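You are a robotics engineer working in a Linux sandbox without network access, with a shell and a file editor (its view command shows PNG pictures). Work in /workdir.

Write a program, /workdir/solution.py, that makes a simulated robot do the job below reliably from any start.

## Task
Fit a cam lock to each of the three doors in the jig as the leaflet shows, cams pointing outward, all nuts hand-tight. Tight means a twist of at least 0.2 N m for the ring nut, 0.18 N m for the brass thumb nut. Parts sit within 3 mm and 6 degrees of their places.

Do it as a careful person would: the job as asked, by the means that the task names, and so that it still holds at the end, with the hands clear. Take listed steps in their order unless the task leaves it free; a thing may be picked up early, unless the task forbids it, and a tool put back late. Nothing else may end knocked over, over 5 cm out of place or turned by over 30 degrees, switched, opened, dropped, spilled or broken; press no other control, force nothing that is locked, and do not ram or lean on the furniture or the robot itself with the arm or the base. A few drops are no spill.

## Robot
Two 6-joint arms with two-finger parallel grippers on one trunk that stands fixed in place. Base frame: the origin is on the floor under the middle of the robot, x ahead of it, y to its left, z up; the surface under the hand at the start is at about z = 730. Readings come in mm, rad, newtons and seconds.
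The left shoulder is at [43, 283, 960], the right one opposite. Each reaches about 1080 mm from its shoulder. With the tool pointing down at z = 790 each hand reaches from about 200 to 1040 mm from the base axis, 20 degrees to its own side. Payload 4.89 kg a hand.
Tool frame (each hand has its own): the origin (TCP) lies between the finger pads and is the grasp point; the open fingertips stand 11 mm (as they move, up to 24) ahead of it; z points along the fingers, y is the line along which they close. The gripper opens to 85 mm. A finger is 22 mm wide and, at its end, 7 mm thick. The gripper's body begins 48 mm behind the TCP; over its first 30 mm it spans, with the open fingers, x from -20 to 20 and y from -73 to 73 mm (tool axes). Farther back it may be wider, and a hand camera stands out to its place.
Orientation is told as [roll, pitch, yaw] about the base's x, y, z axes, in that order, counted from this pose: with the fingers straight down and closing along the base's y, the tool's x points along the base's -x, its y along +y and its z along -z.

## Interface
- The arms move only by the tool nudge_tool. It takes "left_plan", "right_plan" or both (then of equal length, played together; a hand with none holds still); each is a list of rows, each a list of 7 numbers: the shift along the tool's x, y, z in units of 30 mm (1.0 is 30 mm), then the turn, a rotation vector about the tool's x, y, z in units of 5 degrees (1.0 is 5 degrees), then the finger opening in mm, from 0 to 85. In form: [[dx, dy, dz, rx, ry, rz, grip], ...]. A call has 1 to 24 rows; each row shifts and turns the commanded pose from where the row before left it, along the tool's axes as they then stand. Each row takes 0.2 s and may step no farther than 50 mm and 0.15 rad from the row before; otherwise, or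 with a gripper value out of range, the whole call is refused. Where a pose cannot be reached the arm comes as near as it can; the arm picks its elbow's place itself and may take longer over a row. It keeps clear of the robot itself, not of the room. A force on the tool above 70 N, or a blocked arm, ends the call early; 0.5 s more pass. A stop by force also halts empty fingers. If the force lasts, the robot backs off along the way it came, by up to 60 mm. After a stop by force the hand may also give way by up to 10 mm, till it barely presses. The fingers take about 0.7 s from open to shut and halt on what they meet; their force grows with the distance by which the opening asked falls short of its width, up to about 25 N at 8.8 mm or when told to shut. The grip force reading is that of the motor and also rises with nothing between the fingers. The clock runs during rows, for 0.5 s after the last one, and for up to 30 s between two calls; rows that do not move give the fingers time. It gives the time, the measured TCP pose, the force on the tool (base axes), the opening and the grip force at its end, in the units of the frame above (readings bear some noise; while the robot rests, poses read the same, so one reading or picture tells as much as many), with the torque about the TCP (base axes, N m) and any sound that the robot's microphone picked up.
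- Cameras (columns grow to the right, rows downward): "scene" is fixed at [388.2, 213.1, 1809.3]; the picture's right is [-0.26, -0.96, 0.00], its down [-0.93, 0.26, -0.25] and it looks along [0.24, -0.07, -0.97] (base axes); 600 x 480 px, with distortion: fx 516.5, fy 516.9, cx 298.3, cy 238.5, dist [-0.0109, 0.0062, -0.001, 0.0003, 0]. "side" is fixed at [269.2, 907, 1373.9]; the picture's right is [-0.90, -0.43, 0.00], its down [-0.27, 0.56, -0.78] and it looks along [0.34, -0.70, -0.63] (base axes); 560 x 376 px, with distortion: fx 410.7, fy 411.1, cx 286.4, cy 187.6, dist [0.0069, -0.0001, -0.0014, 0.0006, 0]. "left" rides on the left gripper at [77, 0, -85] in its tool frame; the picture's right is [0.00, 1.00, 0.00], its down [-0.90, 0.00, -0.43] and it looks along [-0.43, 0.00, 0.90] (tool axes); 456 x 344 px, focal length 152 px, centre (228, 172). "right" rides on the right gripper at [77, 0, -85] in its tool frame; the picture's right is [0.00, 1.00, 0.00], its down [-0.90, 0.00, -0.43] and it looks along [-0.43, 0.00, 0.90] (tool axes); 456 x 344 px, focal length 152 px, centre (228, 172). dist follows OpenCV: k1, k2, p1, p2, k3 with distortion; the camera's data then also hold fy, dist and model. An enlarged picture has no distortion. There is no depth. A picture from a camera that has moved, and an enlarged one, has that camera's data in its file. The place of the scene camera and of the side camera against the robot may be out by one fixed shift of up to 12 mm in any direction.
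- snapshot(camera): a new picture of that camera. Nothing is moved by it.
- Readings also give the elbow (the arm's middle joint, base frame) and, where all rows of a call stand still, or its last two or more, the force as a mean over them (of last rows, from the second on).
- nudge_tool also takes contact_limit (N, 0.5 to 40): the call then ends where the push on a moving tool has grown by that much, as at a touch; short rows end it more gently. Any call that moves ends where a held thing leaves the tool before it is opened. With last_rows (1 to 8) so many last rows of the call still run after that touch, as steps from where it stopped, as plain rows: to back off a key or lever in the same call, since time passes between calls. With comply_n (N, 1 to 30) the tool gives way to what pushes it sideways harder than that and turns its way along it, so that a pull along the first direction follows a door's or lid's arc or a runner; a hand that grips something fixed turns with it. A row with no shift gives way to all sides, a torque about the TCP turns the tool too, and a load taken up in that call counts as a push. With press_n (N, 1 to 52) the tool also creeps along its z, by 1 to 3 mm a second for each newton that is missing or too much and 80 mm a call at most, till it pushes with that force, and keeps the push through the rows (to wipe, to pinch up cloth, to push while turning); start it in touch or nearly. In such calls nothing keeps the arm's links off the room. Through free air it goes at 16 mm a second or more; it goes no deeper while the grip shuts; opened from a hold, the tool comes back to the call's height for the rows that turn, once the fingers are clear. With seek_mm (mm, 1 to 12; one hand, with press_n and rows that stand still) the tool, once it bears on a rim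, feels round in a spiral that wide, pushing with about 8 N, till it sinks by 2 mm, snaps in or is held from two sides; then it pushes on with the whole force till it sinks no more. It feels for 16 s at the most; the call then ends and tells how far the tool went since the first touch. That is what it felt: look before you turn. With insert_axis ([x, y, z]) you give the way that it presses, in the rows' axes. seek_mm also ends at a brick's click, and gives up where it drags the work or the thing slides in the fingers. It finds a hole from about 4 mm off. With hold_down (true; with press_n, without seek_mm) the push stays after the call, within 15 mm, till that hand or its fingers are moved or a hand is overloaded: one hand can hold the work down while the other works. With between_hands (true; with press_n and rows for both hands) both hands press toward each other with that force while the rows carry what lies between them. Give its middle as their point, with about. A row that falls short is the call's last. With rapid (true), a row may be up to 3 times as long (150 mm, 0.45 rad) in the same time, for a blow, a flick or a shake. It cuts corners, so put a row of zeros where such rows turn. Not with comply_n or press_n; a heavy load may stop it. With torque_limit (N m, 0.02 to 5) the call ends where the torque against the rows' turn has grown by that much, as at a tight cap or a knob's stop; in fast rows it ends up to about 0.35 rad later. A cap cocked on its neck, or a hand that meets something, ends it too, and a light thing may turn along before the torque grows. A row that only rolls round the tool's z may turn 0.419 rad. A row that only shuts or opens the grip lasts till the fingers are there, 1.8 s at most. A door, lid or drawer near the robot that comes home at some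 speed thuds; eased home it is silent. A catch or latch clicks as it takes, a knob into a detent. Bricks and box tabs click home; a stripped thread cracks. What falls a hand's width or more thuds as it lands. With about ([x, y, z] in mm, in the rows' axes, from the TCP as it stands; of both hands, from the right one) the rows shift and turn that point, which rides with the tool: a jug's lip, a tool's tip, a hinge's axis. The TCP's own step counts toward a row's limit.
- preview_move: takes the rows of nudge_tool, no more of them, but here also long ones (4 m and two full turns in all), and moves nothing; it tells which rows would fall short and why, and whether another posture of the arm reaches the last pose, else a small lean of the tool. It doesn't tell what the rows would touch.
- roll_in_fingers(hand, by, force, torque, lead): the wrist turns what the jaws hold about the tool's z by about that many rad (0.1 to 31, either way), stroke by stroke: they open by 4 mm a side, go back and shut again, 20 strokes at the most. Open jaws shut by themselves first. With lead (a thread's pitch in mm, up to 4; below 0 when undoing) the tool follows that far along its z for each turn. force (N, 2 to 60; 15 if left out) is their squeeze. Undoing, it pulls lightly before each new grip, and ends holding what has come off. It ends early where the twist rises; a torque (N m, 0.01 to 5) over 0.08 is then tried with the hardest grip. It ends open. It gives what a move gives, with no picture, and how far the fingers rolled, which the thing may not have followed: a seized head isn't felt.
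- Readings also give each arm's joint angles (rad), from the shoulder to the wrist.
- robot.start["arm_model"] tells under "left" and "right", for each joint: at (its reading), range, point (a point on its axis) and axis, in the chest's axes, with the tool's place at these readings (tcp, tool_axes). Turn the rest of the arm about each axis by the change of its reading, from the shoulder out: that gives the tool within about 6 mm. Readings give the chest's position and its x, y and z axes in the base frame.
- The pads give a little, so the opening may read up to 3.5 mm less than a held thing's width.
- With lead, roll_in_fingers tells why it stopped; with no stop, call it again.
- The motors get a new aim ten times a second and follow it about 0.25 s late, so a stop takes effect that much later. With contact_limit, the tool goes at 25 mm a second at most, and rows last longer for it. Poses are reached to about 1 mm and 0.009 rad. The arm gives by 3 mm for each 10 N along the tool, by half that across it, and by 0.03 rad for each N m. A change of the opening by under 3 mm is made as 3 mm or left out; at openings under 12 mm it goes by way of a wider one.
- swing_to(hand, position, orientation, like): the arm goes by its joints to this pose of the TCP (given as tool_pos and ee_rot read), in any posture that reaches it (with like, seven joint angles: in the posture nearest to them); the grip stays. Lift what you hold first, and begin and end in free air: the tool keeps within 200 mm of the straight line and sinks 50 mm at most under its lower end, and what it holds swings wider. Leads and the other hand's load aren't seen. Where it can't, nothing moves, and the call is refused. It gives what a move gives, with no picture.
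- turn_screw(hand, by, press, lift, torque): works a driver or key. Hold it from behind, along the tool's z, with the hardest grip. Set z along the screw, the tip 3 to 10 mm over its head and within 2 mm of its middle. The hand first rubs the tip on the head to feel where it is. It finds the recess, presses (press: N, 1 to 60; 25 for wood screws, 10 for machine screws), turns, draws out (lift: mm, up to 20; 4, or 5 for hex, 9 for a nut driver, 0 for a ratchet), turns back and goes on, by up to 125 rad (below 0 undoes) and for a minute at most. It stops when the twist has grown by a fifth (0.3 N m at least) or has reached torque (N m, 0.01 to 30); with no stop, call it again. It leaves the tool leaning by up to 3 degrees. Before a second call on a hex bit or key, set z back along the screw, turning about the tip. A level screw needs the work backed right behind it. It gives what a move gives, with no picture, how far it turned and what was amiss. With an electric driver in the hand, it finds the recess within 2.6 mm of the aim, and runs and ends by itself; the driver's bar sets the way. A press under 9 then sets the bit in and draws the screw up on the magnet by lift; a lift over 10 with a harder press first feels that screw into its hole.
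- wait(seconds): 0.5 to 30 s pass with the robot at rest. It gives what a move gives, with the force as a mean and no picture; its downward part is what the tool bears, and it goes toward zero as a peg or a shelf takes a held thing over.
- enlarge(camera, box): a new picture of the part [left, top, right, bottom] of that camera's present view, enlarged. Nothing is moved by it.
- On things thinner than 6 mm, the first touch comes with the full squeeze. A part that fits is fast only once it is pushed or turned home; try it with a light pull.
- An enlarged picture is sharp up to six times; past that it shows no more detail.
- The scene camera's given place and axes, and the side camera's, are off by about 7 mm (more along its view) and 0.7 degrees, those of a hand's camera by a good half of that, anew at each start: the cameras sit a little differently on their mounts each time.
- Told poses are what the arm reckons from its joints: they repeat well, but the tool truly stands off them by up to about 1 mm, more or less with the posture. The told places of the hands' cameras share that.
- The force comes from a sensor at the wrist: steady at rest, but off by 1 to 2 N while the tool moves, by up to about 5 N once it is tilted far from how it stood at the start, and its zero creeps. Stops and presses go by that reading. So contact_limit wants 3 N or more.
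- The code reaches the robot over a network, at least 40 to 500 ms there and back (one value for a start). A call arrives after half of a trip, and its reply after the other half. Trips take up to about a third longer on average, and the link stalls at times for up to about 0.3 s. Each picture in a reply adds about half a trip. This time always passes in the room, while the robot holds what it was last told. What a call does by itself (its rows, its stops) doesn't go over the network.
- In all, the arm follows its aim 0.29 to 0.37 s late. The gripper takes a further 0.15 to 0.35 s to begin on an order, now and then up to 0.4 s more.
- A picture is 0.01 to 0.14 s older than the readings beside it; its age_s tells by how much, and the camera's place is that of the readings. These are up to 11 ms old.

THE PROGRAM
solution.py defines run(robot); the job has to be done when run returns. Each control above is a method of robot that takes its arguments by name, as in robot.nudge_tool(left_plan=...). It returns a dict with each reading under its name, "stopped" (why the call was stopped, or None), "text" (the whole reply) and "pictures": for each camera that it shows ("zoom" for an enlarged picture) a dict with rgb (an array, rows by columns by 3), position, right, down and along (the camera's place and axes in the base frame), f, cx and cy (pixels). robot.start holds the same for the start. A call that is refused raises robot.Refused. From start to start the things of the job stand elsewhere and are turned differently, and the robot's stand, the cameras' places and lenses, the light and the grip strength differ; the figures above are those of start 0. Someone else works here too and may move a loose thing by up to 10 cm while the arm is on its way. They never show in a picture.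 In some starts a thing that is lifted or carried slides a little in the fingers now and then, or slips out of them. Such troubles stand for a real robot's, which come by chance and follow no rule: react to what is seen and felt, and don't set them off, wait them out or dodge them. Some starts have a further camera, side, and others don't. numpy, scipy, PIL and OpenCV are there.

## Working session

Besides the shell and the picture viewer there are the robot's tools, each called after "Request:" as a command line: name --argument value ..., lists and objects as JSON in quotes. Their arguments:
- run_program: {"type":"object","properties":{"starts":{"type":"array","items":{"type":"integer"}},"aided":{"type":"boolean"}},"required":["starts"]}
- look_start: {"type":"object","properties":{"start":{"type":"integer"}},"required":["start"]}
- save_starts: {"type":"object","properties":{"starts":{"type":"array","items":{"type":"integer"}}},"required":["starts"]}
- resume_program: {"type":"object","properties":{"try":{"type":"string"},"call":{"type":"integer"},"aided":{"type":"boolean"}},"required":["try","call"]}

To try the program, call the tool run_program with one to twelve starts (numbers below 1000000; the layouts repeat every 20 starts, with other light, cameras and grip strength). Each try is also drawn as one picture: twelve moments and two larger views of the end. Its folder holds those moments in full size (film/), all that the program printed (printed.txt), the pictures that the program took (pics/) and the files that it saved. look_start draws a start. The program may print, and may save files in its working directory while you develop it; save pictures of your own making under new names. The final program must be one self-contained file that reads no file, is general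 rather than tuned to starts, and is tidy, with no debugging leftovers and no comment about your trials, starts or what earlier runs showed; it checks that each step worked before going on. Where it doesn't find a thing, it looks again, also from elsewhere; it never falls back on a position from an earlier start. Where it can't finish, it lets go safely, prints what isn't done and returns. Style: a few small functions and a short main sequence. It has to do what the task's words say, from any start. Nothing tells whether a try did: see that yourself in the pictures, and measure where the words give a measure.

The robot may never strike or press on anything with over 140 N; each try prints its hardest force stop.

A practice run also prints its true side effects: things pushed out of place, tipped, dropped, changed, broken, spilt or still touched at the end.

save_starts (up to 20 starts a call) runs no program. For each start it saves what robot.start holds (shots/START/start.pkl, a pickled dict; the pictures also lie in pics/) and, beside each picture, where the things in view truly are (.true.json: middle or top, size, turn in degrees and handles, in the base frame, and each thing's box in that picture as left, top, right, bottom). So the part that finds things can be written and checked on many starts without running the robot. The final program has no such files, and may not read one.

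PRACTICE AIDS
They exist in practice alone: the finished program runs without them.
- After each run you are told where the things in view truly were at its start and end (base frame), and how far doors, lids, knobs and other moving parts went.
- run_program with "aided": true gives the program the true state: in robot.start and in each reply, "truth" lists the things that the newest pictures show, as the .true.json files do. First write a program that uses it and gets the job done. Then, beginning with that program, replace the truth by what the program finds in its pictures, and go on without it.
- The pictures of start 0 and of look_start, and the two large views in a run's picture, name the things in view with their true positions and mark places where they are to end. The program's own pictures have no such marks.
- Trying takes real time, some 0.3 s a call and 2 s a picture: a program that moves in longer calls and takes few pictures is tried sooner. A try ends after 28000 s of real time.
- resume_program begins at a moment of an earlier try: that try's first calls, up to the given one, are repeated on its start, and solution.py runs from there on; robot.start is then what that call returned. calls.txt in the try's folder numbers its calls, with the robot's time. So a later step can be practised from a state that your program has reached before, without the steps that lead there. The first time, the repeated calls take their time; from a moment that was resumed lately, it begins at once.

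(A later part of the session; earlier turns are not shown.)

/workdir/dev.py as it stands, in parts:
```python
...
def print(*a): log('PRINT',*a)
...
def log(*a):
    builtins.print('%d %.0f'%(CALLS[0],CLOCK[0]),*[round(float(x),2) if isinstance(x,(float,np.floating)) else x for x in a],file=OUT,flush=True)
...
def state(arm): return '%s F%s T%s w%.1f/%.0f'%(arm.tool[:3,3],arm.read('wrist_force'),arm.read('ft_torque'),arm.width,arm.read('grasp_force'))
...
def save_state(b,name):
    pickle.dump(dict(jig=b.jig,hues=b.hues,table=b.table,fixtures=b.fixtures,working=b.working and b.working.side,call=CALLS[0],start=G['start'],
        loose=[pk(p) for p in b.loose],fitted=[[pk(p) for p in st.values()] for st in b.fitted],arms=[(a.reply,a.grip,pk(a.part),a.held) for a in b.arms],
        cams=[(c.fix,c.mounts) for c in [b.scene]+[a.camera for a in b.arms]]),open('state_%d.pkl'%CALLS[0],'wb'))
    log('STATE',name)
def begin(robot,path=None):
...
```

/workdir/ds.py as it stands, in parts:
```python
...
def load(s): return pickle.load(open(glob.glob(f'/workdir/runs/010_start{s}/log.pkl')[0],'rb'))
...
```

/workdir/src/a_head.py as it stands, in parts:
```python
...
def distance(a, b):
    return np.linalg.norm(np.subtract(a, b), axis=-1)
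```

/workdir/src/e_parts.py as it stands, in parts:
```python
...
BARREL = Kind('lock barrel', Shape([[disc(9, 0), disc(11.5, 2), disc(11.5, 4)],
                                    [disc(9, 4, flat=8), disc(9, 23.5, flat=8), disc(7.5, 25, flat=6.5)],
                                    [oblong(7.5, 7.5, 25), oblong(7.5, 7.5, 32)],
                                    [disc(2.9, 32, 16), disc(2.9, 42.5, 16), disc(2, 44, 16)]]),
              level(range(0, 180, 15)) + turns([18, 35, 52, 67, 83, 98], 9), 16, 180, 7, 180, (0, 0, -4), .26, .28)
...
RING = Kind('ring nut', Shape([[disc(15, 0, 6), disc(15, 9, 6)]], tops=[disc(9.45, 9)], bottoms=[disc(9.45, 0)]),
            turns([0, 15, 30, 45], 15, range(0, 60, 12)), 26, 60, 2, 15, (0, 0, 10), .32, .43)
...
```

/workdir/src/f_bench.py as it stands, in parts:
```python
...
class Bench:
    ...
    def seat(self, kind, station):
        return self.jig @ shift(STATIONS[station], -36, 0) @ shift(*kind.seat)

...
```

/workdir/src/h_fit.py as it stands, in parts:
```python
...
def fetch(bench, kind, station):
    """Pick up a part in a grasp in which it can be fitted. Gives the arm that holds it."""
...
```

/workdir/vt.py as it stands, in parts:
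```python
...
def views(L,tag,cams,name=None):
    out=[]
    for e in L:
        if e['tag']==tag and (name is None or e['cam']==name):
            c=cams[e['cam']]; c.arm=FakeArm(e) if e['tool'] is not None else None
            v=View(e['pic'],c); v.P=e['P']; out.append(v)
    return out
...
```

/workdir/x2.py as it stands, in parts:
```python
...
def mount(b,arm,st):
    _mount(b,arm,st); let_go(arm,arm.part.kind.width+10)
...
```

```bash
cd /workdir && cat src/f_bench.py
```

```text
# ---------------------------------------------------------------- the bench

class Relief:
    """The height of what stands on the bench, on a grid of 1 mm."""

    CORNER = np.array([100, -800])

    def __init__(self, table):
        self.heights = np.full((1200, 1800), table, np.float32)
        self.heights[BACK_WALL - self.CORNER[0]:] = self.heights[:, :SIDE_WALL - self.CORNER[1]] = table + 500
        self.heights[:, 1490:] = table + 80     # whatever lies beyond the doors

    def add(self, points):
        cells = points[:, :2] - self.CORNER
        low = np.maximum(np.floor(cells.min(0)).astype(int), 0)
        patch = self.heights[low[0]:int(cells[:, 0].max()) + 2, low[1]:int(cells[:, 1].max()) + 2]
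        mask = np.zeros(patch.shape, np.uint8)
        cv2.fillConvexPoly(mask, cv2.convexHull(np.rint((cells - low)[:, ::-1]).astype(np.int32)), 1)
        np.maximum(patch, mask * points[:, 2].max(), out=patch, casting='unsafe')

    def widened(self, margin):
        wider = copy.copy(self)
        wider.heights = cv2.dilate(self.heights, cv2.getStructuringElement(cv2.MORPH_ELLIPSE, (2 * margin + 1,) * 2))
        return wider

    def at(self, points):
        cells = np.clip(np.rint(points[..., :2] - self.CORNER).astype(int), 0, np.array(self.heights.shape) - 1)
        return self.heights[cells[..., 0], cells[..., 1]]

    def clearance(self, points):
        return (points[:, 2] - self.at(points)).min()


class Bench:
    """The two arms, and what is known of the things on the bench."""

    def __init__(self, robot):
        self.robot, self.scene = robot, Camera(robot, 'scene')
        self.arms = [Arm(robot, 'right'), Arm(robot, 'left')]
        self.working = None
        self.table = 730.
        self.jig, self.hues, self.fixtures = None, None, []
        self.loose, self.fitted = [], [{} for _ in STATIONS]
        self.empty = []         # places where a close look found nothing
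        self.awkward = []       # places where a part could not be gripped

    def seat(self, kind, station):
        return self.jig @ shift(STATIONS[station], -36, 0) @ shift(*kind.seat)

    def parts(self):
        return self.loose + [part for stack in self.fitted for part in stack.values()]

    def hiding(self, part, point=None, within=70):
        """The planes of the other parts near this one, or near a point."""
        point = part.middle if part else point
        return [planes for other in self.parts() if other is not part and distance(other.middle, point) < within
                for planes in other.planes]

    def relief(self, margin=0, without=None):
        relief = Relief(self.table)
        blocks = [apply(self.jig, corners) for corners in JIG_BLOCKS] if self.jig is not None else []
        for points in self.fixtures + blocks + [apply(part.pose, corners) + margin * UP for part in self.parts()
                                                if part is not without for corners in part.kind.shape.corners]:
            relief.add(points)
        return relief.widened(margin)

    # -------- getting about

    def spare_height(self, arm, poses, relief):
        """By how much the hand and its load clear the tallest parts and all else that is known, at these poses."""
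        spare = np.inf
        for pose in poses:
            points = arm.body(pose, round(max(arm.width, arm.grip)) + 2, 16)
            if arm.part:
                points = np.vstack([points, apply(pose @ arm.held, arm.part.kind.shape.points)])
            spare = min(spare, relief.clearance(points) - 5, points[:, 2].min() - self.table - 66)
        return spare

    def travel(self, arm, goal):
        """Rise as far as is needed, go across and come down on goal."""
        start, relief = arm.tool, self.relief(8)
        for height in min(start[2, 3], goal[2, 3]) + np.arange(0, 330, 8):
            tops = [shift(z=max(height - pose[2, 3], 0)) @ pose for pose in (start, goal)]
            if self.spare_height(arm, [tops[0]] + arm.path(*tops, 20), relief) >= 0:
                break
        else:
            raise Failed('no clear way')
        corners = [top for top, end in zip(tops, (start, goal)) if top[2, 3] > end[2, 3]]
        arm.go(*corners, goal)

    def use(self, arm):
        """Clear the bench for this arm, or for the scene camera if it is None."""
        if self.working not in (arm, None):
            self.travel(self.working, self.working.parking)
        self.working = arm

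    def close_views(self, arm, point, radius, roll=0., offsets=((45, 70), (-10, 0), (45, -70))):
        """Views of the point from several sides, with the last joint as near to roll as the room allows."""
        self.use(arm)
        relief, choices = self.relief(8), []
        for trial in [roll, *np.arange(-160, 161, 40) * DEG]:
            poses = [arm.over(point, (*offset, 45 + radius), roll=trial) for offset in offsets]
            lifts = [max(-self.spare_height(arm, [pose], relief), 0) for pose in poses]
            poses = [shift(z=lift + .1) @ pose for lift, pose in zip(lifts, poses)]
            choices.append((sum(not arm.reaches(pose) for pose in poses), max(lifts) / 30 + abs(trial - roll), poses))
        poses = [pose for pose in min(choices, key=lambda choice: choice[:2])[2] if arm.reaches(pose)]
        if len(poses) < 2:
            raise Failed('cannot get a look')
        if distance(poses[-1][:3, 3], arm.tool[:3, 3]) < distance(poses[0][:3, 3], arm.tool[:3, 3]):
            poses.reverse()
        views = []
        for pose in poses:
            self.travel(arm, pose)
            views.append(arm.camera.look(point, radius))
        return views

    # -------- finding things

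    def get_bearings(self):
        """Find the jig and what stands about, and make the three cameras agree."""
        for arm in self.arms:
            arm.go(shift(z=max(1000 - arm.tool[2, 3], 0)) @ arm.tool, arm.parking)
        overview = self.scene.look(np.array([650, 150, self.table]), 2000)
        close = self.find_jig(overview)
        self.find_leaflet(overview)
        seen = self.jig
        self.jig = mean_pose([self.calibrate(arm) for arm in self.arms])
        self.table = self.jig[2, 3] - 20
        start = shift(*(self.jig - seen)[:3, 3] @ close.told[:3, :3])
        x = align(JIG, [close], lambda x: [inverse(close.told @ start @ shift(*x[:3]) @ turn(*x[3:])) @ self.jig],
                  (9, 9, 9, .012, .012, .012), (5, 4, 3, 2, 1, .7))
        self.scene.fix = start @ shift(*x[:3]) @ turn(*x[3:])
        self.find_leaflet(overview)
        self.survey()
        self.fixtures += [apply(part.pose, oblong(120, 170, 0)) for part in self.loose if part.kind is DOOR]     # their rack
        self.find_mat(overview)

    def find_jig(self, overview):
        woods = [blob for blob in overview.blobs(35, 14, .2, self.table + 20) if blob[0] > 9000 and 350 < blob[1][0] < 950]
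        for _, middle in sorted(woods, key=lambda blob: abs(blob[0] - 48000)):
            view = self.scene.look(middle, 190)
            pose, backing = best_fit(JIG, [view], search(JIG, [view], level(range(0, 360, 2)), middle, (50, 50, 0), 2.),
                                     reach=1.5, spread=(5, 5, .01, .001, .001, .1), reaches=(5, 4, 3, 2, 1.5))
            if backing > .4:
                self.jig = pose
                self.hues = [np.median(wrap(view.colours_at(apply(pose, [x, 22, 0]), 10)[0] - 120, 360) + 120) for x in STATIONS]
                return view
        raise Failed('the jig was not found')

    def find_leaflet(self, overview):
        leaning = [turn(z=side * DEG) @ turn(x=58 * DEG) for side in range(-116, -63, 2)]
        centre = np.array([self.jig[0, 3] + 270, self.jig[1, 3], self.table + 126])
        pose, _ = best_fit(LEAFLET, [overview], search(LEAFLET, [overview], leaning, centre, (120, 120, 0), 5.), reach=4,
                           spread=(30, 30, 1, .01, .01, .1), reaches=(20, 15, 10, 8, 6, 4), axes=np.eye(4))
        self.fixtures = [apply(pose, oblong(436, 10, 5, y=y)) for y in range(0, 305, 5)]

    def find_mat(self, overview):
        centre = np.r_[np.median([part.middle[:2] for part in self.loose if part.kind is not DOOR], 0), self.table + 8]
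        pose, backing = best_fit(MAT, [overview], search(MAT, [overview], level(range(0, 180, 2)), centre, (90, 90, 0), 3.),
                                 reach=3, spread=(5, 5, .01, .001, .001, .05), reaches=(6, 5, 4, 3))
        if backing > .35:
            view = self.scene.look(pose[:3, 3], 170)
            pose = refine(MAT, [view], pose, (3, 3, .01, .001, .001, .02), (4, 3, 2, 1.5))
            self.fixtures.append(apply(pose, oblong(240, 200, 0)))

    def calibrate(self, arm):
        """Correct a hand camera's told pose by views of the jig's marks. Gives the jig's pose."""
        self.use(arm)
        near = min((apply(self.jig, [x, -20, 0]) for x in STATIONS), key=lambda point: distance(point, arm.shoulder))
        middle, across = (2 * near + self.jig[:3, 3]) / 3, arm.wrist(near, -UP)[2]
        self.travel(arm, arm.over(near, (0, 0, 180)))
        views = [arm.camera.look(middle, 130)]
        guesses = search(JIG, views, [frame(0 * UP, UP, self.jig[:3, 0]) @ spin for spin in level(range(-3, 4))],
                         apply(self.jig, JIG.middle), (44, 44, 0), 2.)
        rough, _ = best_fit(JIG, views, guesses, reach=1.5, spread=(9, 9, 9, .001, .001, .05), reaches=(5, 4, 3, 2))
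        for lean, roll in ((0, 140), (.55, 70), (-.55, 30), (.55, -30), (-.55, -70), (0, -140)):
            pose = arm.over(near, (20, 0, 105), lean * across - UP, roll * DEG)
            if arm.reaches(pose):
                self.travel(arm, pose)
                views.append(arm.camera.look(near, 85))

        def poses(x):
            return shift(*x[:3]) @ turn(*x[3:6]), rough @ shift(*x[6:9]) @ turn(z=x[9])

        def seen(x):
            fix, jig = poses(x)
            return [inverse(view.told @ fix) @ jig for view in views]
        x = align(JIG, views, seen, (5, 5, 5, .01, .01, .01, 9, 9, 9, .03), (12, 10, 8, 7, 6, 5, 4, 3, 2, 1.5, 1, .7, .5, .4))
        arm.camera.fix, jig = poses(x)
        if support(JIG, views, jig) < .4:
            raise Failed(f'the {arm.side} camera does not agree with itself')
        return jig

    def find_doors(self, view):
        for hue in self.hues:
            blobs = [blob for blob in view.blobs(hue, 7, .4, self.table + 26) if 2500 < blob[0] < 11000]
            for _, middle in sorted(blobs, key=lambda blob: abs(blob[0] - 6500)):
                if all(part.hue != hue for part in self.parts()):
                    close = view.camera.look(middle, 110)
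                    guesses = search(DOOR.shape, [close], DOOR.turns, middle - 5 * UP, (36, 36, 0), 2.)
                    pose, backing = best_fit(DOOR.shape, [close], guesses, reach=1, spread=(4, 4, .1, .01, .01, .1),
                                             reaches=(4, 3, 2, 1), axes=np.eye(4))
                    if backing > DOOR.far:
                        self.loose.append(Part(DOOR, pose, hue))

    def inspect(self, arm, part):
        """Measure a loose part and its close neighbours with a hand camera. Gives the views."""
        neighbours = [other for other in self.loose if other is not part and DOOR not in (part.kind, other.kind)
                      and distance(other.points, part.middle).min() < 38]
        views = self.close_views(arm, part.middle, part.kind.shape.radius + (32 if neighbours else 18))
        for thing in [part] + neighbours:
            found = locate(thing.kind, views, thing.middle, (16, 16, 10), self.hiding(thing) if thing is not part else ())
            if found:
                thing.pose = found.pose
            elif thing is part:
                self.loose.remove(part)
                self.empty.append(part.middle)
                raise Failed(f'the {part.kind.name} is not where it was seen')
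        return views

    def missing(self):
        return [kind for kind in (DOOR, THUMB, RING, CAM, BARREL) if sum(part.kind is kind for part in self.parts()) < 3]

    def scan(self, camera, tile, highest, strictness):
        """Find missing small parts in one tile of the bench, where nothing that is known stands above highest."""
        view, relief, around = camera.look(tile, 130), self.relief(), self.relief(8)
        spots = [spot for spot in view.spots(tile) if np.abs(spot - tile).max() < 80 and around.at(spot) < highest
                 and sum(distance(spot[:2], place[:2]) < 22 for place in self.empty) < 2]
        for kind in [kind for kind in self.missing() if kind is not DOOR]:
            small = [part for part in self.parts() if part.kind is not DOOR]
            found = [recognise(kind, view, spot) for spot in spots
                     if all(distance(spot[:2], part.points[:, :2]).min() > 9 for part in small)]
            for part, backing in sorted(found, key=lambda fit: -fit[1]):
                if backing > strictness * kind.far and kind in self.missing():
                    ground = max(np.median(relief.at(part.points)), self.table + (15 if kind is CAM else 8))
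                    ray = part.middle - view.pose[:3, 3]
                    part.pose = shift(*ray / ray[2] * (ground - part.points[:, 2].min())) @ part.pose
                    if all(distance(part.middle, other.middle) > 18 for other in self.parts()):
                        self.loose.append(part)

    def survey(self, known=()):
        """Find the loose parts: with the scene camera on the bench, then on the jig too, then with the hand cameras."""
        self.use(None)
        self.loose = list(known)
        self.find_doors(self.scene.look(self.jig[:3, 3], 2000))
        tiles = np.array(list(itertools.product(range(400, 1000, 150), range(-420, 700, 150), [self.table + 15])))
        tiles = sorted(tiles, key=lambda tile: distance(tile[:2], [650, self.jig[1, 3] - 270]))
        for highest, strictness in ((self.table + 19, 1), (self.table + 70, .9)):
            for tile in tiles:
                if set(self.missing()) - {DOOR}:
                    self.scan(self.scene, tile, highest, strictness)
        for tile in tiles[::-1] if DOOR in self.missing() else tiles:
            arm = min(self.arms, key=lambda arm: distance(arm.shoulder, tile))
            lookout = arm.over(tile, (0, 0, 160))
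            if self.missing() and arm.reaches(lookout) and self.spare_height(arm, [lookout], self.relief(8)) > 0:
                self.use(arm)
                self.travel(arm, lookout)
                self.find_doors(arm.camera.look(tile, 300))
                self.scan(arm.camera, tile, self.table + 70, .9)
```

```bash
cd /workdir && cat src/g_grasp.py src/h_fit.py src/i_main.py dev.py x2.py ed.py rep.sh build.sh
```

```text
# ---------------------------------------------------------------- picking up and putting down

APPROACH = shift(z=-35)     # from where the hand goes straight for a part


@dataclass
class Grasp:
    tool: np.ndarray        # in the frame of the part
    opening: int


def grip_pose(kind, lean, aside=0.):
    """The tool pose, in the frame of a part, with the fingers leaning against its axis and moved aside."""
    sine, cosine = np.sin(lean * DEG), np.cos(lean * DEG)
    tips = frame((0, 3 * sine, kind.tips + 11 * abs(sine)), np.array([0, sine, -cosine]), np.array([0, cosine, sine]))
    return tips @ shift(np.copysign(aside, lean), 0, -fingertip(kind.width))


def plan_grasp(bench, arm, part, period, leans, asides=(0,), suits=lambda held: True):
    """The easiest of these grasps that touches nothing else, or None."""
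    kind, choices = part.kind, []
    for spin, lean, aside in itertools.product(level(range(0, 360, period)), leans, asides):
        grip = spin @ grip_pose(kind, lean, aside)
        tool = part.pose @ grip
        slant = np.pi - tilt(tool)
        if slant < 54 * DEG and arm.reaches(tool) and arm.reaches(tool @ APPROACH) and suits(inverse(grip)):
            cost = 2 * slant + abs(lean) / 60 + aside / 3 + 6 * abs(tool[2, 1]) + abs(arm.roll(tool)) / 3
            choices += [(cost + .7 * slack + (spare < 12) + (margin < 4), margin,
                         Grasp(grip @ shift(z=-slack), kind.width + spare))
                        for slack, spare, margin in itertools.product(range(4), (12, 7), (4, 1))]
    reliefs = {margin: bench.relief(margin, without=part) for margin in (4, 1)}
    for _, margin, grasp in sorted(choices, key=lambda choice: choice[0]):
        if all(reliefs[margin].clearance(arm.body(part.pose @ grasp.tool @ shift(z=-back), grasp.opening, kind.width)) > .7
               for back in (0, 8, 17, 26, 35)):
            return grasp
    return None


def pick_up(bench, arm, part, grasp, views):
    """Go to the part, see that it is still there, and grip it."""
    kind, others = part.kind, bench.hiding(part)
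    arm.grip = grasp.opening
    bench.travel(arm, part.pose @ grasp.tool @ APPROACH)
    view = arm.camera.look(part.middle, kind.shape.radius + 12)
    part.pose = refine(kind.shape, views + [view], part.pose, (1, 1, 1, .02, .02, .02), (1, .7, .5, .4), others)
    if support(kind.shape, [view], part.pose, others) < .6 * kind.near:
        raise Failed(f'the {kind.name} is no longer where it was')
    goal = part.pose @ grasp.tool
    arm.settle(goal @ APPROACH, .5)
    arm.move(goal, step=4, contact_limit=6)
    if distance(arm.tool[:3, 3], goal[:3, 3]) > 3:
        raise Failed(f'something is in the way of the {kind.name}')
    missed = (inverse(arm.tool) @ goal)[:3, 3]
    arm.set_grip(0)
    if not -2 < arm.width - kind.width < 3:
        arm.set_grip(grasp.opening)
        raise Failed(f'the fingers did not close on the {kind.name}')
    bench.loose.remove(part)
    arm.part, arm.held = part, shift(missed[0], 0, missed[2]) @ inverse(grasp.tool)


def check_hold(arm):
    """See whether the part is still in the fingers, and how it sits there."""
    kind, expected = arm.part.kind, arm.tool @ arm.held
    if arm.width < kind.width - 3:
        raise Failed(f'the {kind.name} slipped out of the fingers')
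    middle = apply(expected, kind.shape.middle)
    views = [arm.camera.look(middle, kind.shape.radius + 12)]
    pose, backing = best_fit(kind.shape, views, [expected], spread=(.5, .3, .5, .003, .02, .003),
                             reaches=(1, .7, .5, .4), axes=arm.tool)
    slides = [shift(*middle) @ turn(*arm.tool[:3, 1] * tip * DEG) @ shift(*-middle + arm.tool[:3, :3] @ [x, 0, z]) @ expected
              for x, z, tip in itertools.product((-3, 0, 3), (0, 3, 6), (-12, 0, 12))]
    slid, more = best_fit(kind.shape, views, slides, spread=(3, .3, 3, .003, .15, .003), reaches=(2, 1, .7, .4), axes=arm.tool)
    arm.held = inverse(arm.tool) @ (slid if more > backing + .07 else pose)


def let_go(arm, opening):
    """Open the fingers and draw them back."""
    arm.part = None
    arm.set_grip(opening)
    arm.go(arm.tool @ APPROACH)


def free_places(bench, near):
    """Points on the bare bench that both arms reach with ease, nearest first."""
    relief = bench.relief(48)
    places = [np.array([x, y, bench.table]) for x in range(400, 720, 20) for y in range(-300, 320, 20)]
    places = [place for place in places if relief.at(place) < bench.table + 1
              and all(arm.stretch(arm.hand(place + 60 * UP)) < 735 for arm in bench.arms)]
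    return sorted(places, key=lambda place: distance(place, near))


def put_down(bench, arm):
    """Stand the held part on the bare bench or, where the grasp forbids that, lay it there, top toward the robot."""
    part, relief = arm.part, bench.relief(8)
    rests = level(range(0, 360, 20))
    if tilt(arm.held) < 110 * DEG:
        rests = [turn(y=-98 * DEG) @ spin for spin in level(range(0, 360, 5))]
    rests = [shift(z=-apply(rest, part.kind.shape.points)[:, 2].min()) @ rest @ inverse(arm.held) for rest in rests]

    def possible(goal):
        return (all(map(arm.reaches, (goal, shift(z=90) @ goal, goal @ APPROACH))) and tilt(goal) > 108 * DEG
                and all(relief.clearance(arm.body(pose, part.kind.width + 14, part.kind.width)) > -.5
                        for pose in (goal, goal @ APPROACH)))

    def bother(goal):
        return (np.linalg.norm(rotation_vector(inverse(arm.tool) @ goal)) + abs(arm.roll(goal)) / 2 - 20 * tilt(goal)
                + 2 * abs(arm.wrist(goal[:3, 3], goal[:3, 2])[2] @ goal[:3, 2]))
    goals = (goal for place in free_places(bench, arm.tool[:3, 3])
             for goal in sorted((shift(*place) @ rest for rest in rests), key=bother) if possible(goal))
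    goal = next(goals, None)
    if goal is None:
        raise Failed(f'there is no room for the {part.kind.name}')
    bench.travel(arm, shift(z=16) @ goal)
    arm.move(shift(z=-8) @ goal, step=2, contact_limit=4)
    part.pose = arm.tool @ arm.held
    bench.loose.append(part)
    let_go(arm, part.kind.width + 14)


# ---------------------------------------------------------------- fitting the parts

def fitting_pose(arm, kind, seat, held):
    """The tool pose that brings a part, held so, to its seat, or None."""
    poses = [seat @ spin @ inverse(held) for spin in level(range(0, 360, kind.symmetry))]
    return min((pose for pose in poses if arm.reaches(pose) and arm.reaches(shift(z=55) @ pose)),
               key=lambda pose: abs(arm.roll(pose) + 45 * DEG), default=None)


def effort(arm, point):
    return arm.stretch(arm.hand(point + 70 * UP))


def choose(bench, kind, station):
    """The next part for a station, the arm that is to fit it, and the arm that can pick it up."""
    seat = bench.seat(kind, station)[:3, 3]
    parts = [part for part in bench.loose if part.kind is kind and part.hue in (None, bench.hues[station])]
    if not parts:
        raise Failed(f'no {kind.name} was found')

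    def trouble(arm, part):
        return (3 * max(effort(arm, seat) - 760, 0) + max(effort(arm, part.middle) - 750, 0) + 20 * (arm is not bench.working)
                + 20 * (tilt(part.pose) > .4) + effort(arm, part.middle) / 100
                + 60 * sum(distance(part.middle, place) < 15 for place in bench.awkward))
    fitter, part = min(itertools.product(bench.arms, parts), key=lambda pair: trouble(*pair))
    nearest = min(bench.arms, key=lambda arm: effort(arm, part.middle))
    return part, fitter, fitter if effort(fitter, part.middle) < 780 else nearest


def stand_up(bench, arm, part, views):
    """Move a part that lies awkwardly, with whichever arm can grip it, to where it is easier to take."""
    period = 15 if part.kind is BARREL and tilt(part.pose) > 10 * DEG else part.kind.period
    for leans in (range(-30, 67, 6), range(72, 115, 6)):
        for picker in sorted(bench.arms, key=lambda other: other is not arm):
            grasp = plan_grasp(bench, picker, part, period, leans, (0, 4, 7))
            if grasp:
                pick_up(bench, picker, part, grasp, views if picker is arm else bench.inspect(picker, part))
                return put_down(bench, picker)
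    bench.awkward.append(part.middle)
    raise Failed(f'there is no way to grip the {part.kind.name}')


def fetch(bench, kind, station):
    """Pick up a part in a grasp in which it can be fitted. Gives the arm that holds it."""
    part, fitter, arm = choose(bench, kind, station)
    for _ in range(4):
        views = bench.inspect(arm, part)
        if arm is fitter and (kind is not BARREL or tilt(part.pose) < 10 * DEG):
            grasp = plan_grasp(bench, arm, part, kind.period, [0],
                               suits=lambda held: fitting_pose(arm, kind, bench.seat(kind, station), held) is not None)
            if grasp:
                pick_up(bench, arm, part, grasp, views)
                return arm
        stand_up(bench, arm, part, views)
        arm = fitter
    raise Failed(f'the {kind.name} does not stand')


def sight_seat(bench, arm, station):
    """Look past the held part at its station. Gives the part's pose where it enters, and where it ends."""
    kind, stack = arm.part.kind, bench.fitted[station]
    roll = arm.roll(fitting_pose(arm, kind, bench.seat(kind, station), arm.held))
    pocket, on_jig = bench.seat(BARREL, station), kind in (BARREL, DOOR)
    views = bench.close_views(arm, pocket[:3, 3] + (10 if on_jig else 30) * UP, 62 if on_jig else 30, roll, ((35, 65), (35, -65)))
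    jig = bench.jig
    if on_jig:
        jig = refine(JIG, views, jig, (1, 1, 1, .001, .001, .002), (2, 1.5, 1, .7, .5, .4), bench.hiding(None, pocket[:3, 3], 150))
    seat = jig @ inverse(bench.jig) @ bench.seat(kind, station)
    if kind is BARREL:
        return seat, seat
    base = stack[CAM if kind is THUMB else BARREL]
    others = bench.hiding(base)
    base.pose, backing = best_fit(base.kind.shape, views, [base.pose], others, spread=(1, 1, .5, .01, .01, .05),
                                  reaches=(2, 1.5, 1, .7, .5, .4))
    if backing < .7 * base.kind.near:
        raise Failed(f'the {base.kind.name} is not where it was put')
    axis = apply(base.pose, [0, 0, 28 if base.kind is BARREL else 8])
    entry = shift(*(axis - pocket[:3, 3])[:2]) @ bench.seat(kind, station)
    if kind is CAM:
        entry = entry @ turn(z=wrap(yaw(base.pose) - yaw(entry), np.pi))
    return entry, seat if kind is DOOR else entry


def height_over(arm, seat):
    return (arm.tool @ arm.held - seat)[2, 3]


def mount(bench, arm, station):
    """Lower the held part to its seat, or a nut to the start of its thread."""
    kind = arm.part.kind
    entry, seat = sight_seat(bench, arm, station)
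    hover = shift(z=bench.table + 68 - seat[2, 3])
    bench.travel(arm, hover @ fitting_pose(arm, kind, entry, arm.held))
    check_hold(arm)
    first, last = (fitting_pose(arm, kind, pose, arm.held) for pose in (entry, seat))
    if first is None or last is None or np.pi - tilt(last) > 8 * DEG:
        raise Failed(f'the {kind.name} has turned in the fingers')
    arm.settle(hover @ first)
    arm.move(shift(z=12) @ first, shift(z=7) @ last, shift(z=-3) @ last, step=1.5, contact_limit=4)
    return height_over(arm, seat)


# ---------------------------------------------------------------- the job

def fitter_for(bench, station):
    """The arm at work if it reaches the station well, else the nearer one."""
    seat = bench.seat(BARREL, station)[:3, 3]
    return min(bench.arms, key=lambda arm: max(effort(arm, seat), 765) + (arm is not bench.working))


def look_at_station(bench, kind, station):
    """The part of this kind that lies on or over its seat, or None."""
    arm = fitter_for(bench, station)
    middle = apply(bench.seat(kind, station), kind.shape.middle) + 6 * UP
    views = bench.close_views(arm, middle, kind.shape.radius + 16, arm.roll(arm.tool))
    part = locate(kind, views, middle, (8, 8, 12), bench.hiding(None, middle))
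    if part and kind is DOOR:
        part.hue = bench.hues[station]
    return part


def sits(bench, part, station, above=0.):
    """Whether the part is on its seat, or straight over it by no more than above."""
    error = inverse(bench.seat(part.kind, station)) @ part.pose
    return (np.hypot(*error[:2, 3]) < 2.8 and -2 < error[2, 3] < 2 + above and tilt(error) < (4 + above) * DEG
            and (part.kind in THREADS or abs(wrap(yaw(error) / DEG, part.kind.symmetry)) < 6))


def make_safe(bench):
    """Put down what is held, open the fingers and lift them clear."""
    arm = bench.working
    if arm and arm.part and arm.width > arm.part.kind.width - 3:
        put_down(bench, arm)
    elif arm:
        let_go(arm, max(arm.grip, arm.width + 10, 30))


def fit(bench, kind, station):
    """Bring a part of this kind to its seat, and see that it is there."""
    part = None
    for attempt in range(8):
        try:
            if attempt:
                make_safe(bench)
                part = look_at_station(bench, kind, station)
                if not (part and sits(bench, part, station, THREADS[kind].length if kind in THREADS else 0)):
                    bench.survey([part] if part else [])
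                    part = None
            if not part:
                mount(bench, fetch(bench, kind, station), station)
            if kind in THREADS:
                screw_down(bench, kind, station)
            part = look_at_station(bench, kind, station)
            if not (part and sits(bench, part, station)):
                raise Failed(f'the {kind.name} is not on its seat')
            bench.fitted[station][kind] = part
            return
        except Failed as trouble:
            print(f'Trying again: {trouble}.')
    raise Failed(f'the {kind.name} of door {station + 1} could not be fitted')

# ======== DEV ========
import pickle, time, traceback, os, sys, builtins
def print(*a): log('PRINT',*a)
np.set_printoptions(precision=2,suppress=True,linewidth=220)
OUT=open('out.txt','w'); CALLS=[0]; CLOCK=[0]; TRUTH={}; VIEWS=[]; G={}
def log(*a):
    builtins.print('%d %.0f'%(CALLS[0],CLOCK[0]),*[round(float(x),2) if isinstance(x,(float,np.floating)) else x for x in a],file=OUT,flush=True)
def pp(T): return '%s t%.1f y%.1f'%(T[:3,3].round(1),tilt(T)/DEG,yaw(T)/DEG)
def extra(r): return [l for l in r['text'].split('\n') if l.strip() and not l.startswith(('left_','right_','chest','clock','left joints','right joints'))]
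class Spy:
    def __init__(s,robot): s._r=robot; s.start=robot.start; s.Refused=robot.Refused
    def __getattr__(s,name):
        f=getattr(s._r,name)
        def g(**kw):
            CALLS[0]+=1; r=f(**kw); CLOCK[0]=r.get('clock',CLOCK[0])
            if r.get('truth'): TRUTH['last']=r['truth']
            x=[l.replace("the force on the tool changed by as much as was asked; the commanded pose now lies on the row's line, as far along as the tool got",'CONTACT') for l in extra(r)]
            if name not in('enlarge','snapshot') and (x or name!='nudge_tool'): log('  >',name,{k:v for k,v in kw.items() if 'plan' not in k},x)
            return r
        return g
def truth_near(kind,P):
    name={'lock barrel':'barrel','door':'pigeon'}.get(kind.name,kind.name)
    T=[t for t in TRUTH.get('last',[]) if name in t['name']]
    if not T: return None
    t=min(T,key=lambda t:distance(t['centre'],P)); return 'true d%s y%s t%s'%((np.array(t['centre'])-P).round(1),t['yaw'],t['tilt'])
def ppp(p): return '%s %s t%.1f y%.1f | %s'%(p.kind.name,p.middle.round(1),tilt(p.pose)/DEG,yaw(p.pose)/DEG,truth_near(p.kind,p.middle))
def state(arm): return '%s F%s T%s w%.1f/%.0f'%(arm.tool[:3,3],arm.read('wrist_force'),arm.read('ft_torque'),arm.width,arm.read('grasp_force'))
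KINDS={k.name:k for k in (BARREL,DOOR,RING,CAM,THUMB)}
def pk(p): return p and (p.kind.name,p.pose,p.hue)
def upk(t): return t and Part(KINDS[t[0]],t[1],t[2])
def save_state(b,name):
    pickle.dump(dict(jig=b.jig,hues=b.hues,table=b.table,fixtures=b.fixtures,working=b.working and b.working.side,call=CALLS[0],start=G['start'],
        loose=[pk(p) for p in b.loose],fitted=[[pk(p) for p in st.values()] for st in b.fitted],arms=[(a.reply,a.grip,pk(a.part),a.held) for a in b.arms],
        cams=[(c.fix,c.mounts) for c in [b.scene]+[a.camera for a in b.arms]]),open('state_%d.pkl'%CALLS[0],'wb'))
    log('STATE',name)
def begin(robot,path=None):
    robot=Spy(robot); d=path and pickle.load(open(path,'rb'))
    if d: robot.start=d['start']
    G['start']={k:v for k,v in robot.start.items() if k!='truth'}; b=G['bench']=Bench(robot)
    if d:
        b.jig,b.hues,b.table,b.fixtures=d['jig'],d['hues'],d['table'],d['fixtures']; CALLS[0]=d['call']
        b.working={a.side:a for a in b.arms}.get(d['working']); b.loose=[upk(t) for t in d['loose']]
        b.fitted=[{KINDS[t[0]]:upk(t) for t in st} for st in d['fitted']]
        for a,(r,g,p,h) in zip(b.arms,d['arms']): a.reply,a.grip,a.part,a.held=r,g,upk(p),h
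        for c,(f,m) in zip([b.scene]+[a.camera for a in b.arms],d['cams']): c.fix,c.mounts=f,m
    return b
def after(owner,name,note):
    f=getattr(owner,name) if owner else globals()[name]
    def g(*a,**k):
        r=f(*a,**k); note(r,*a,**k); return r
    setattr(owner,name,g) if owner else globals().__setitem__(name,g)
def _look(v,cam,point,radius):
    pickle.dump(dict(call=CALLS[0],cam=cam.name,told=v.told,fix=cam.fix,f=v.f,centre=v.centre,blinds=v.blinds,point=point,tool=cam.carrier,
        png=cv2.imencode('.png',v.rgb)[1],by=sys._getframe(2).f_code.co_name,truth=TRUTH.get('last')),VIEWFILE); VIEWFILE.flush()
VIEWFILE=open('views.pkl','wb'); after(Camera,'look',_look)
after(None,'best_fit',lambda r,*a,**k:G.setdefault('fits',[]).append(round(float(r[1]),2)))
def fits(n=3): f=G.get('fits',[])[-n:]; G['fits']=[]; return f
after(None,'locate',lambda r,kind,*a,**k:log('locate',ppp(r) if r else kind.name+' NONE',fits(1)))
after(None,'plan_grasp',lambda r,b,arm,part,*a,**k:log('plan',arm.side,r and 'open %d lean %.0f slant %.0f roll %.0f tip %s'%(r.opening,180-tilt(r.tool)/DEG,180-tilt(part.pose@r.tool)/DEG,arm.roll(part.pose@r.tool)/DEG,apply(r.tool,[0,0,fingertip(part.kind.width)]).round(1))))
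after(None,'pick_up',lambda r,b,arm,*a:(log('picked',state(arm)),G.__setitem__('held',arm.held)))
after(None,'check_hold',lambda r,arm:log('hold',apply(arm.held,arm.part.kind.shape.middle)-apply(G.get('held',arm.held),arm.part.kind.shape.middle),rotation_vector(arm.held@inverse(G.get('held',arm.held)))/DEG,fits(2),'w',arm.width))
after(None,'put_down',lambda r,b,arm:log('put down',ppp(b.loose[-1])))
after(None,'sight_seat',lambda r,b,arm,st:log('seat',*['%s y%.1f'%((T-b.seat(arm.part.kind,st))[:3,3],wrap(yaw(T)-yaw(b.jig))/DEG) for T in r],fits(1)))
after(None,'mount',lambda r,b,arm,st:log('mounted, gap',r,state(arm)))
def _survey(r,b,*a):
    TRUTH['last']=b.robot.snapshot(camera='scene').get('truth') or []
    bad=[]
    for p in b.loose:
        T=[t for t in TRUTH['last'] if {'lock barrel':'barrel','door':'pigeon'}.get(p.kind.name,p.kind.name) in t['name']]
        if T and min(distance(t['centre'][:2],p.middle[:2]) for t in T)>6: bad.append(ppp(p))
    log('survey',len(b.loose),'missing',[k.name for k in b.missing()],'bad',bad)
after(Bench,'survey',_survey)
THREADS={}
_mount=mount
def mount(b,arm,st):
    _mount(b,arm,st); let_go(arm,arm.part.kind.width+10)
def run(robot):
    b=begin(robot)
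    try:
        b.get_bearings(); save_state(b,'bearings')
        order=sorted(range(3),key=lambda k:-effort(b.arms[0],b.seat(BARREL,k)[:3,3]))
        for kind in (BARREL,DOOR):
            for st in order:
                log('=====',kind.name,st)
                fit(b,kind,st)
                save_state(b,'done')
    except Failed as e: log('FAILED',e)
    except Exception: log(traceback.format_exc())
def sub(p,*pairs):
    p=p if '/' in p or p.startswith(('dev','x')) else 'src/'+p; s=open(p).read()
    for a,b in zip(pairs[::2],pairs[1::2]):
        assert s.count(a)==1,(p,s.count(a),a); s=s.replace(a,b)
    open(p,'w').write(s)
def cut(p,a,b,new):
    p='src/'+p; s=open(p).read(); i=s.index(a); j=s.index(b,i) if b else len(s)
    open(p,'w').write(s[:i]+new+s[j:])
#!/bin/bash
# rep.sh RUN : the notable lines of each try
for d in /workdir/runs/$1*; do echo "== $(basename $d) $(tail -1 $d/calls.txt)"; grep -E "PRINT|FAILED|Error|Trace|NONE|None$|survey.*(missing \[.+\] |bad \[.+\])|leant|reach|left the tool|thud|crack|blocked|force" $d/out.txt | cut -c1-${2:-190}; done
#!/bin/bash
# build.sh [dev files...]: concatenate the sources (and dev add-ons) into solution.py
cd /workdir; cat src/*.py "$@" > solution.py; python3 -m py_compile solution.py && wc -l solution.py
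```

```bash
cd /workdir && ls runs/ && tail -5 runs/015_start66/calls.txt && ls runs/015_start66 | head -30 && grep -n "true" runs/015_start66/out.txt | tail -8 && cat runs/008*/out.txt 2>/dev/null | head -40; python3 - <<'E'
import pickle
f=open('/workdir/runs/015_start66/views.pkl','rb')
while True:
    try: e=pickle.load(f)
    except EOFError: break
for t in e['truth'] or []: print(t)
E
```

```text
002_start0
003_start0
004_start0
005_start11
006_start11
007_start11
008_start11
009_start20
009_start21
009_start23
009_start26
010_start41
010_start42
010_start43
010_start45
010_start46
010_start47
010_start50
010_start52
010_start54
010_start56
011_start62
011_start66
012_start62
012_start66
012_start70
013_start62
013_start66
013_start70
014_start62
014_start66
014_start67
014_start70
014_start73
015_start66
015_start67
015_start70
289 566.4 s enlarge
290 568.4 s nudge_tool
291 568.7 s enlarge
292 570.7 s nudge_tool
293 571.0 s enlarge
calls.txt
film
film.png
out.txt
pics
printed.txt
solution.py
state_132.pkl
state_196.pkl
state_232.pkl
state_263.pkl
state_293.pkl
state_49.pkl
state_80.pkl
views.pkl
43:171 344 locate lock barrel [539.9  40.9 751.7] t0.1 y161.2 | true d[ 0.1 -0.9  0.3] y-19.0 t0 [0.41]
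50:196 391 locate lock barrel [476.7 262.  767.8] t0.5 y167.3 | true d[ 0.3 -1.   0.2] y-14.0 t0 [0.43]
53:204 408 locate door [621.9 497.6 751.1] t0.6 y-80.8 | true d[0.1 0.4 0.9] y-81.0 t0 [0.66]
60:232 459 locate door [661.3 177.3 754.7] t0.3 y165.8 | true d[-0.3 -0.3  1.3] y166.0 t0 [0.55]
63:238 469 locate door [635.9 410.5 750.9] t0.0 y-80.7 | true d[0.1 0.5 1.1] y-81.0 t0 [0.71]
70:263 515 locate door [564.1 201.4 754.8] t0.6 y165.5 | true d[-0.1  0.6  1.2] y166.0 t0 [0.6]
73:269 525 locate door [607.5 584.3 751. ] t0.6 y-80.7 | true d[-0.5 -0.3  1. ] y-81.0 t0 [0.71]
80:293 571 locate door [467.4 226.4 754.7] t0.1 y165.9 | true d[ 0.6 -0.4  1.3] y166.0 t0 [0.62]
grip square 243.2 [601.4 251.9 796.1] [ 0.002  0.004 -0.157] F [0.  0.6 0.5] T [-0.05 -0.03  0.01] w 7.9 41.3 None
turn 244.8 [601.4 251.  796.1] [ 0.     0.004 -0.113] F [-0.5 -1.4  0.5] T [-0.12 -0.06 -0.2 ] w 7.9 41.6 None
turn 246.4 [601.3 250.8 796.1] [ 0.     0.004 -0.068] F [-0.7  0.   0.7] T [-0.01 -0.03 -0.35] w 8.3 41.7 None
turn 248.0 [601.4 250.7 796.1] [ 0.     0.004 -0.016] F [0.1 0.2 0.1] T [-0.01  0.   -0.35] w 8.6 41.3 None
turn 249.5 [601.1 250.9 796.2] [-0.003  0.003  0.037] F [ 0.3 -2.3  0.3] T [-0.11  0.   -0.33] w 9.4 41.9 None
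turn 251.1 [601.4 250.9 796.2] [-0.004  0.005  0.091] F [-2.4 -1.1  0.5] T [-0.07 -0.01 -0.31] w 9.7 41.8 None
turn 252.7 [601.4 250.8 796.2] [-0.002 -0.003  0.146] F [-0.2  0.3  0.7] T [-0.05 -0.02 -0.32] w 9.7 41.5 None
turn 254.3 [601.1 250.9 796.2] [-0.005 -0.004  0.202] F [ 0.8 -2.3  0.5] T [-0.14  0.04 -0.32] w 10.1 41.8 None
turn 255.8 [601.3 250.7 796.2] [0.002 0.    0.254] F [-2.5 -0.7  0.5] T [-0.06  0.07 -0.3 ] w 10.4 42.0 None
turn 257.4 [601.1 250.9 796.3] [-0.002  0.     0.3  ] F [-0.1 -2.7  0.4] T [-0.12 -0.03 -0.27] w 10.4 42.0 None
turn 259.0 [601.4 250.9 796.3] [-0.002  0.003  0.358] F [-2.2 -1.   0.7] T [-0.07  0.04 -0.23] w 10.8 41.7 None
{'name': 'door jig', 'centre': [565.0, 201.0, 742.0], 'size': [310.0, 156.0, 25.0], 'yaw': 166.0, 'tilt': 0, 'foot_top_z': [730.0, 755.0]}
{'name': 'lock barrel', 'centre': [671.0, 212.0, 768.0], 'size': [23.0, 23.0, 44.0], 'yaw': 164.0, 'tilt': 0, 'foot_top_z': [746.0, 790.0]}
{'name': 'red pigeonhole door', 'centre': [661.0, 177.0, 756.0], 'size': [58.0, 120.0, 11.0], 'yaw': 166.0, 'tilt': 0, 'foot_top_z': [750.0, 762.0]}
{'name': 'lock cam', 'centre': [646.0, -68.0, 749.0], 'size': [20.0, 48.0, 8.0], 'yaw': -90.0, 'tilt': 0, 'foot_top_z': [745.0, 753.0]}
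{'name': 'lock barrel', 'centre': [573.0, 236.0, 768.0], 'size': [23.0, 23.0, 44.0], 'yaw': 165.0, 'tilt': 0, 'foot_top_z': [746.0, 790.0]}
{'name': 'yellow pigeonhole door', 'centre': [564.0, 202.0, 756.0], 'size': [58.0, 120.0, 11.0], 'yaw': 166.0, 'tilt': 0, 'foot_top_z': [750.0, 762.0]}
{'name': 'lock cam', 'centre': [646.0, -130.0, 749.0], 'size': [20.0, 48.0, 8.0], 'yaw': -90.0, 'tilt': 0, 'foot_top_z': [745.0, 753.0]}
{'name': 'lock barrel', 'centre': [477.0, 261.0, 768.0], 'size': [23.0, 23.0, 44.0], 'yaw': -14.0, 'tilt': 0, 'foot_top_z': [746.0, 790.0]}
{'name': 'blue pigeonhole door', 'centre': [468.0, 226.0, 756.0], 'size': [58.0, 120.0, 11.0], 'yaw': 166.0, 'tilt': 0, 'foot_top_z': [750.0, 762.0]}
{'name': 'lock cam', 'centre': [646.0, -192.0, 749.0], 'size': [20.0, 48.0, 8.0], 'yaw': -90.0, 'tilt': 0, 'foot_top_z': [745.0, 753.0]}
{'name': 'ring nut', 'centre': [577.0, -68.0, 742.0], 'size': [26.0, 30.0, 9.0], 'yaw': -90.0, 'tilt': 0, 'foot_top_z': [738.0, 747.0]}
{'name': 'brass thumb nut', 'centre': [504.0, -14.0, 736.0], 'size': [26.0, 26.0, 12.0], 'yaw': 52.0, 'tilt': 0, 'foot_top_z': [730.0, 742.0]}
{'name': 'ring nut', 'centre': [577.0, -130.0, 742.0], 'size': [26.0, 30.0, 9.0], 'yaw': -90.0, 'tilt': 0, 'foot_top_z': [738.0, 747.0]}
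{'name': 'brass thumb nut', 'centre': [520.0, -116.0, 744.0], 'size': [26.0, 26.0, 12.0], 'yaw': 84.0, 'tilt': 0, 'foot_top_z': [738.0, 750.0]}
{'name': 'ring nut', 'centre': [675.0, -228.0, 742.0], 'size': [26.0, 30.0, 9.0], 'yaw': -89.0, 'tilt': 0, 'foot_top_z': [738.0, 747.0]}
{'name': 'brass thumb nut', 'centre': [582.0, -236.0, 741.0], 'size': [26.0, 26.0, 12.0], 'yaw': -103.0, 'tilt': 40, 'foot_top_z': [726.0, 755.0]}
```

```bash
cd /workdir && cat > x3.py <<'E'
THREADS={}
def yaws(b,st,tag):
    T=b.robot.snapshot(camera=b.working.side).get('truth') or []
    P=b.seat(BARREL,st)[:3,3]
    log(tag,state(b.working),[(t['name'][:9],t['centre'],t['yaw'],t['tilt']) for t in T if distance(t['centre'][:2],P[:2])<45])
def roll(b,st,**kw):
    arm=b.working; arm.reply=b.robot.roll_in_fingers(hand=arm.side,**kw); arm.grip=arm.width; yaws(b,st,'rolled'); return arm.reply['stopped']
def run(robot):
    b=begin(robot,'/workdir/runs/015_start66/state_293.pkl')
    try:
        st=1
        arm=fetch(b,RING,st); mount(b,arm,st); arm.part=None; yaws(b,st,'on'); save_state(b,'ring on')
        for by in (8,8,8,8):
            if roll(b,st,by=by,lead=1.5,torque=.05): break
        save_state(b,'ring near')
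        for k in range(5):
            if roll(b,st,by=2,lead=1.5,torque=.05): break
        save_state(b,'ring snug')
        for tq in (.08,.12,.16,.2,.25,.3):
            roll(b,st,by=2,lead=1.5,torque=tq)
    except Failed as e: log('FAILED',e)
    except Exception: log(traceback.format_exc())
E
./build.sh dev.py x3.py
```

```text
1280 solution.py
```

Request:
resume_program --try "015_start66" --call 293 --aided true

```text
start 66: the program ran to its end; ended at 968 s after 49 calls; force stops 0; side effects: none; picture: runs/016_start66/film.png
truly, at the start (base frame, mm): door jig middle [565.0, 201.0, 742.0], turned 166.0 degrees; lock barrel middle [508.0, -62.0, 760.0], turned 113.0 degrees; red pigeonhole door middle [622.0, 498.0, 752.0], turned -81.0 degrees; lock cam middle [646.0, -68.0, 749.0], turned -90.0 degrees; lock barrel middle [528.0, 13.0, 739.0], turned 176.0 degrees; yellow pigeonhole door middle [636.0, 411.0, 752.0], turned -81.0 degrees; lock cam middle [646.0, -130.0, 749.0], turned -90.0 degrees; lock barrel middle [768.0, -178.0, 738.0], turned -5.0 degrees; blue pigeonhole door middle [607.0, 584.0, 752.0], turned -81.0 degrees; lock cam middle [646.0, -192.0, 749.0], turned -90.0 degrees; ring nut middle [577.0, -68.0, 742.0], turned -90.0 degrees; brass thumb nut middle [504.0, -14.0, 736.0], turned 52.0 degrees; ring nut middle [577.0, -130.0, 742.0], turned -90.0 degrees; brass thumb nut middle [520.0, -116.0, 744.0], turned 84.0 degrees; ring nut middle [675.0, -228.0, 742.0], turned -89.0 degrees; brass thumb nut middle [582.0, -236.0, 741.0], turned -103.0 degrees
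truly, at the end (base frame, mm): door jig middle [565.0, 201.0, 742.0], turned 166.0 degrees; lock barrel middle [671.0, 212.0, 768.0], turned 164.0 degrees; red pigeonhole door middle [661.0, 177.0, 756.0], turned 166.0 degrees; lock cam middle [646.0, -68.0, 749.0], turned -90.0 degrees; lock barrel middle [573.0, 236.0, 768.0], turned 153.0 degrees; yellow pigeonhole door middle [565.0, 201.0, 756.0], turned 166.0 degrees; lock cam middle [646.0, -130.0, 749.0], turned -90.0 degrees; lock barrel middle [477.0, 261.0, 768.0], turned -14.0 degrees; blue pigeonhole door middle [468.0, 226.0, 756.0], turned 166.0 degrees; lock cam middle [646.0, -192.0, 749.0], turned -90.0 degrees; ring nut middle [573.0, 236.0, 765.0], turned -58.0 degrees; brass thumb nut middle [504.0, -14.0, 736.0], turned 52.0 degrees; ring nut middle [577.0, -130.0, 742.0], turned -90.0 degrees; brass thumb nut middle [520.0, -116.0, 744.0], turned 84.0 degrees; ring nut middle [675.0, -228.0, 742.0], turned -89.0 degrees; brass thumb nut middle [582.0, -236.0, 741.0], turned -103.0 degrees
```

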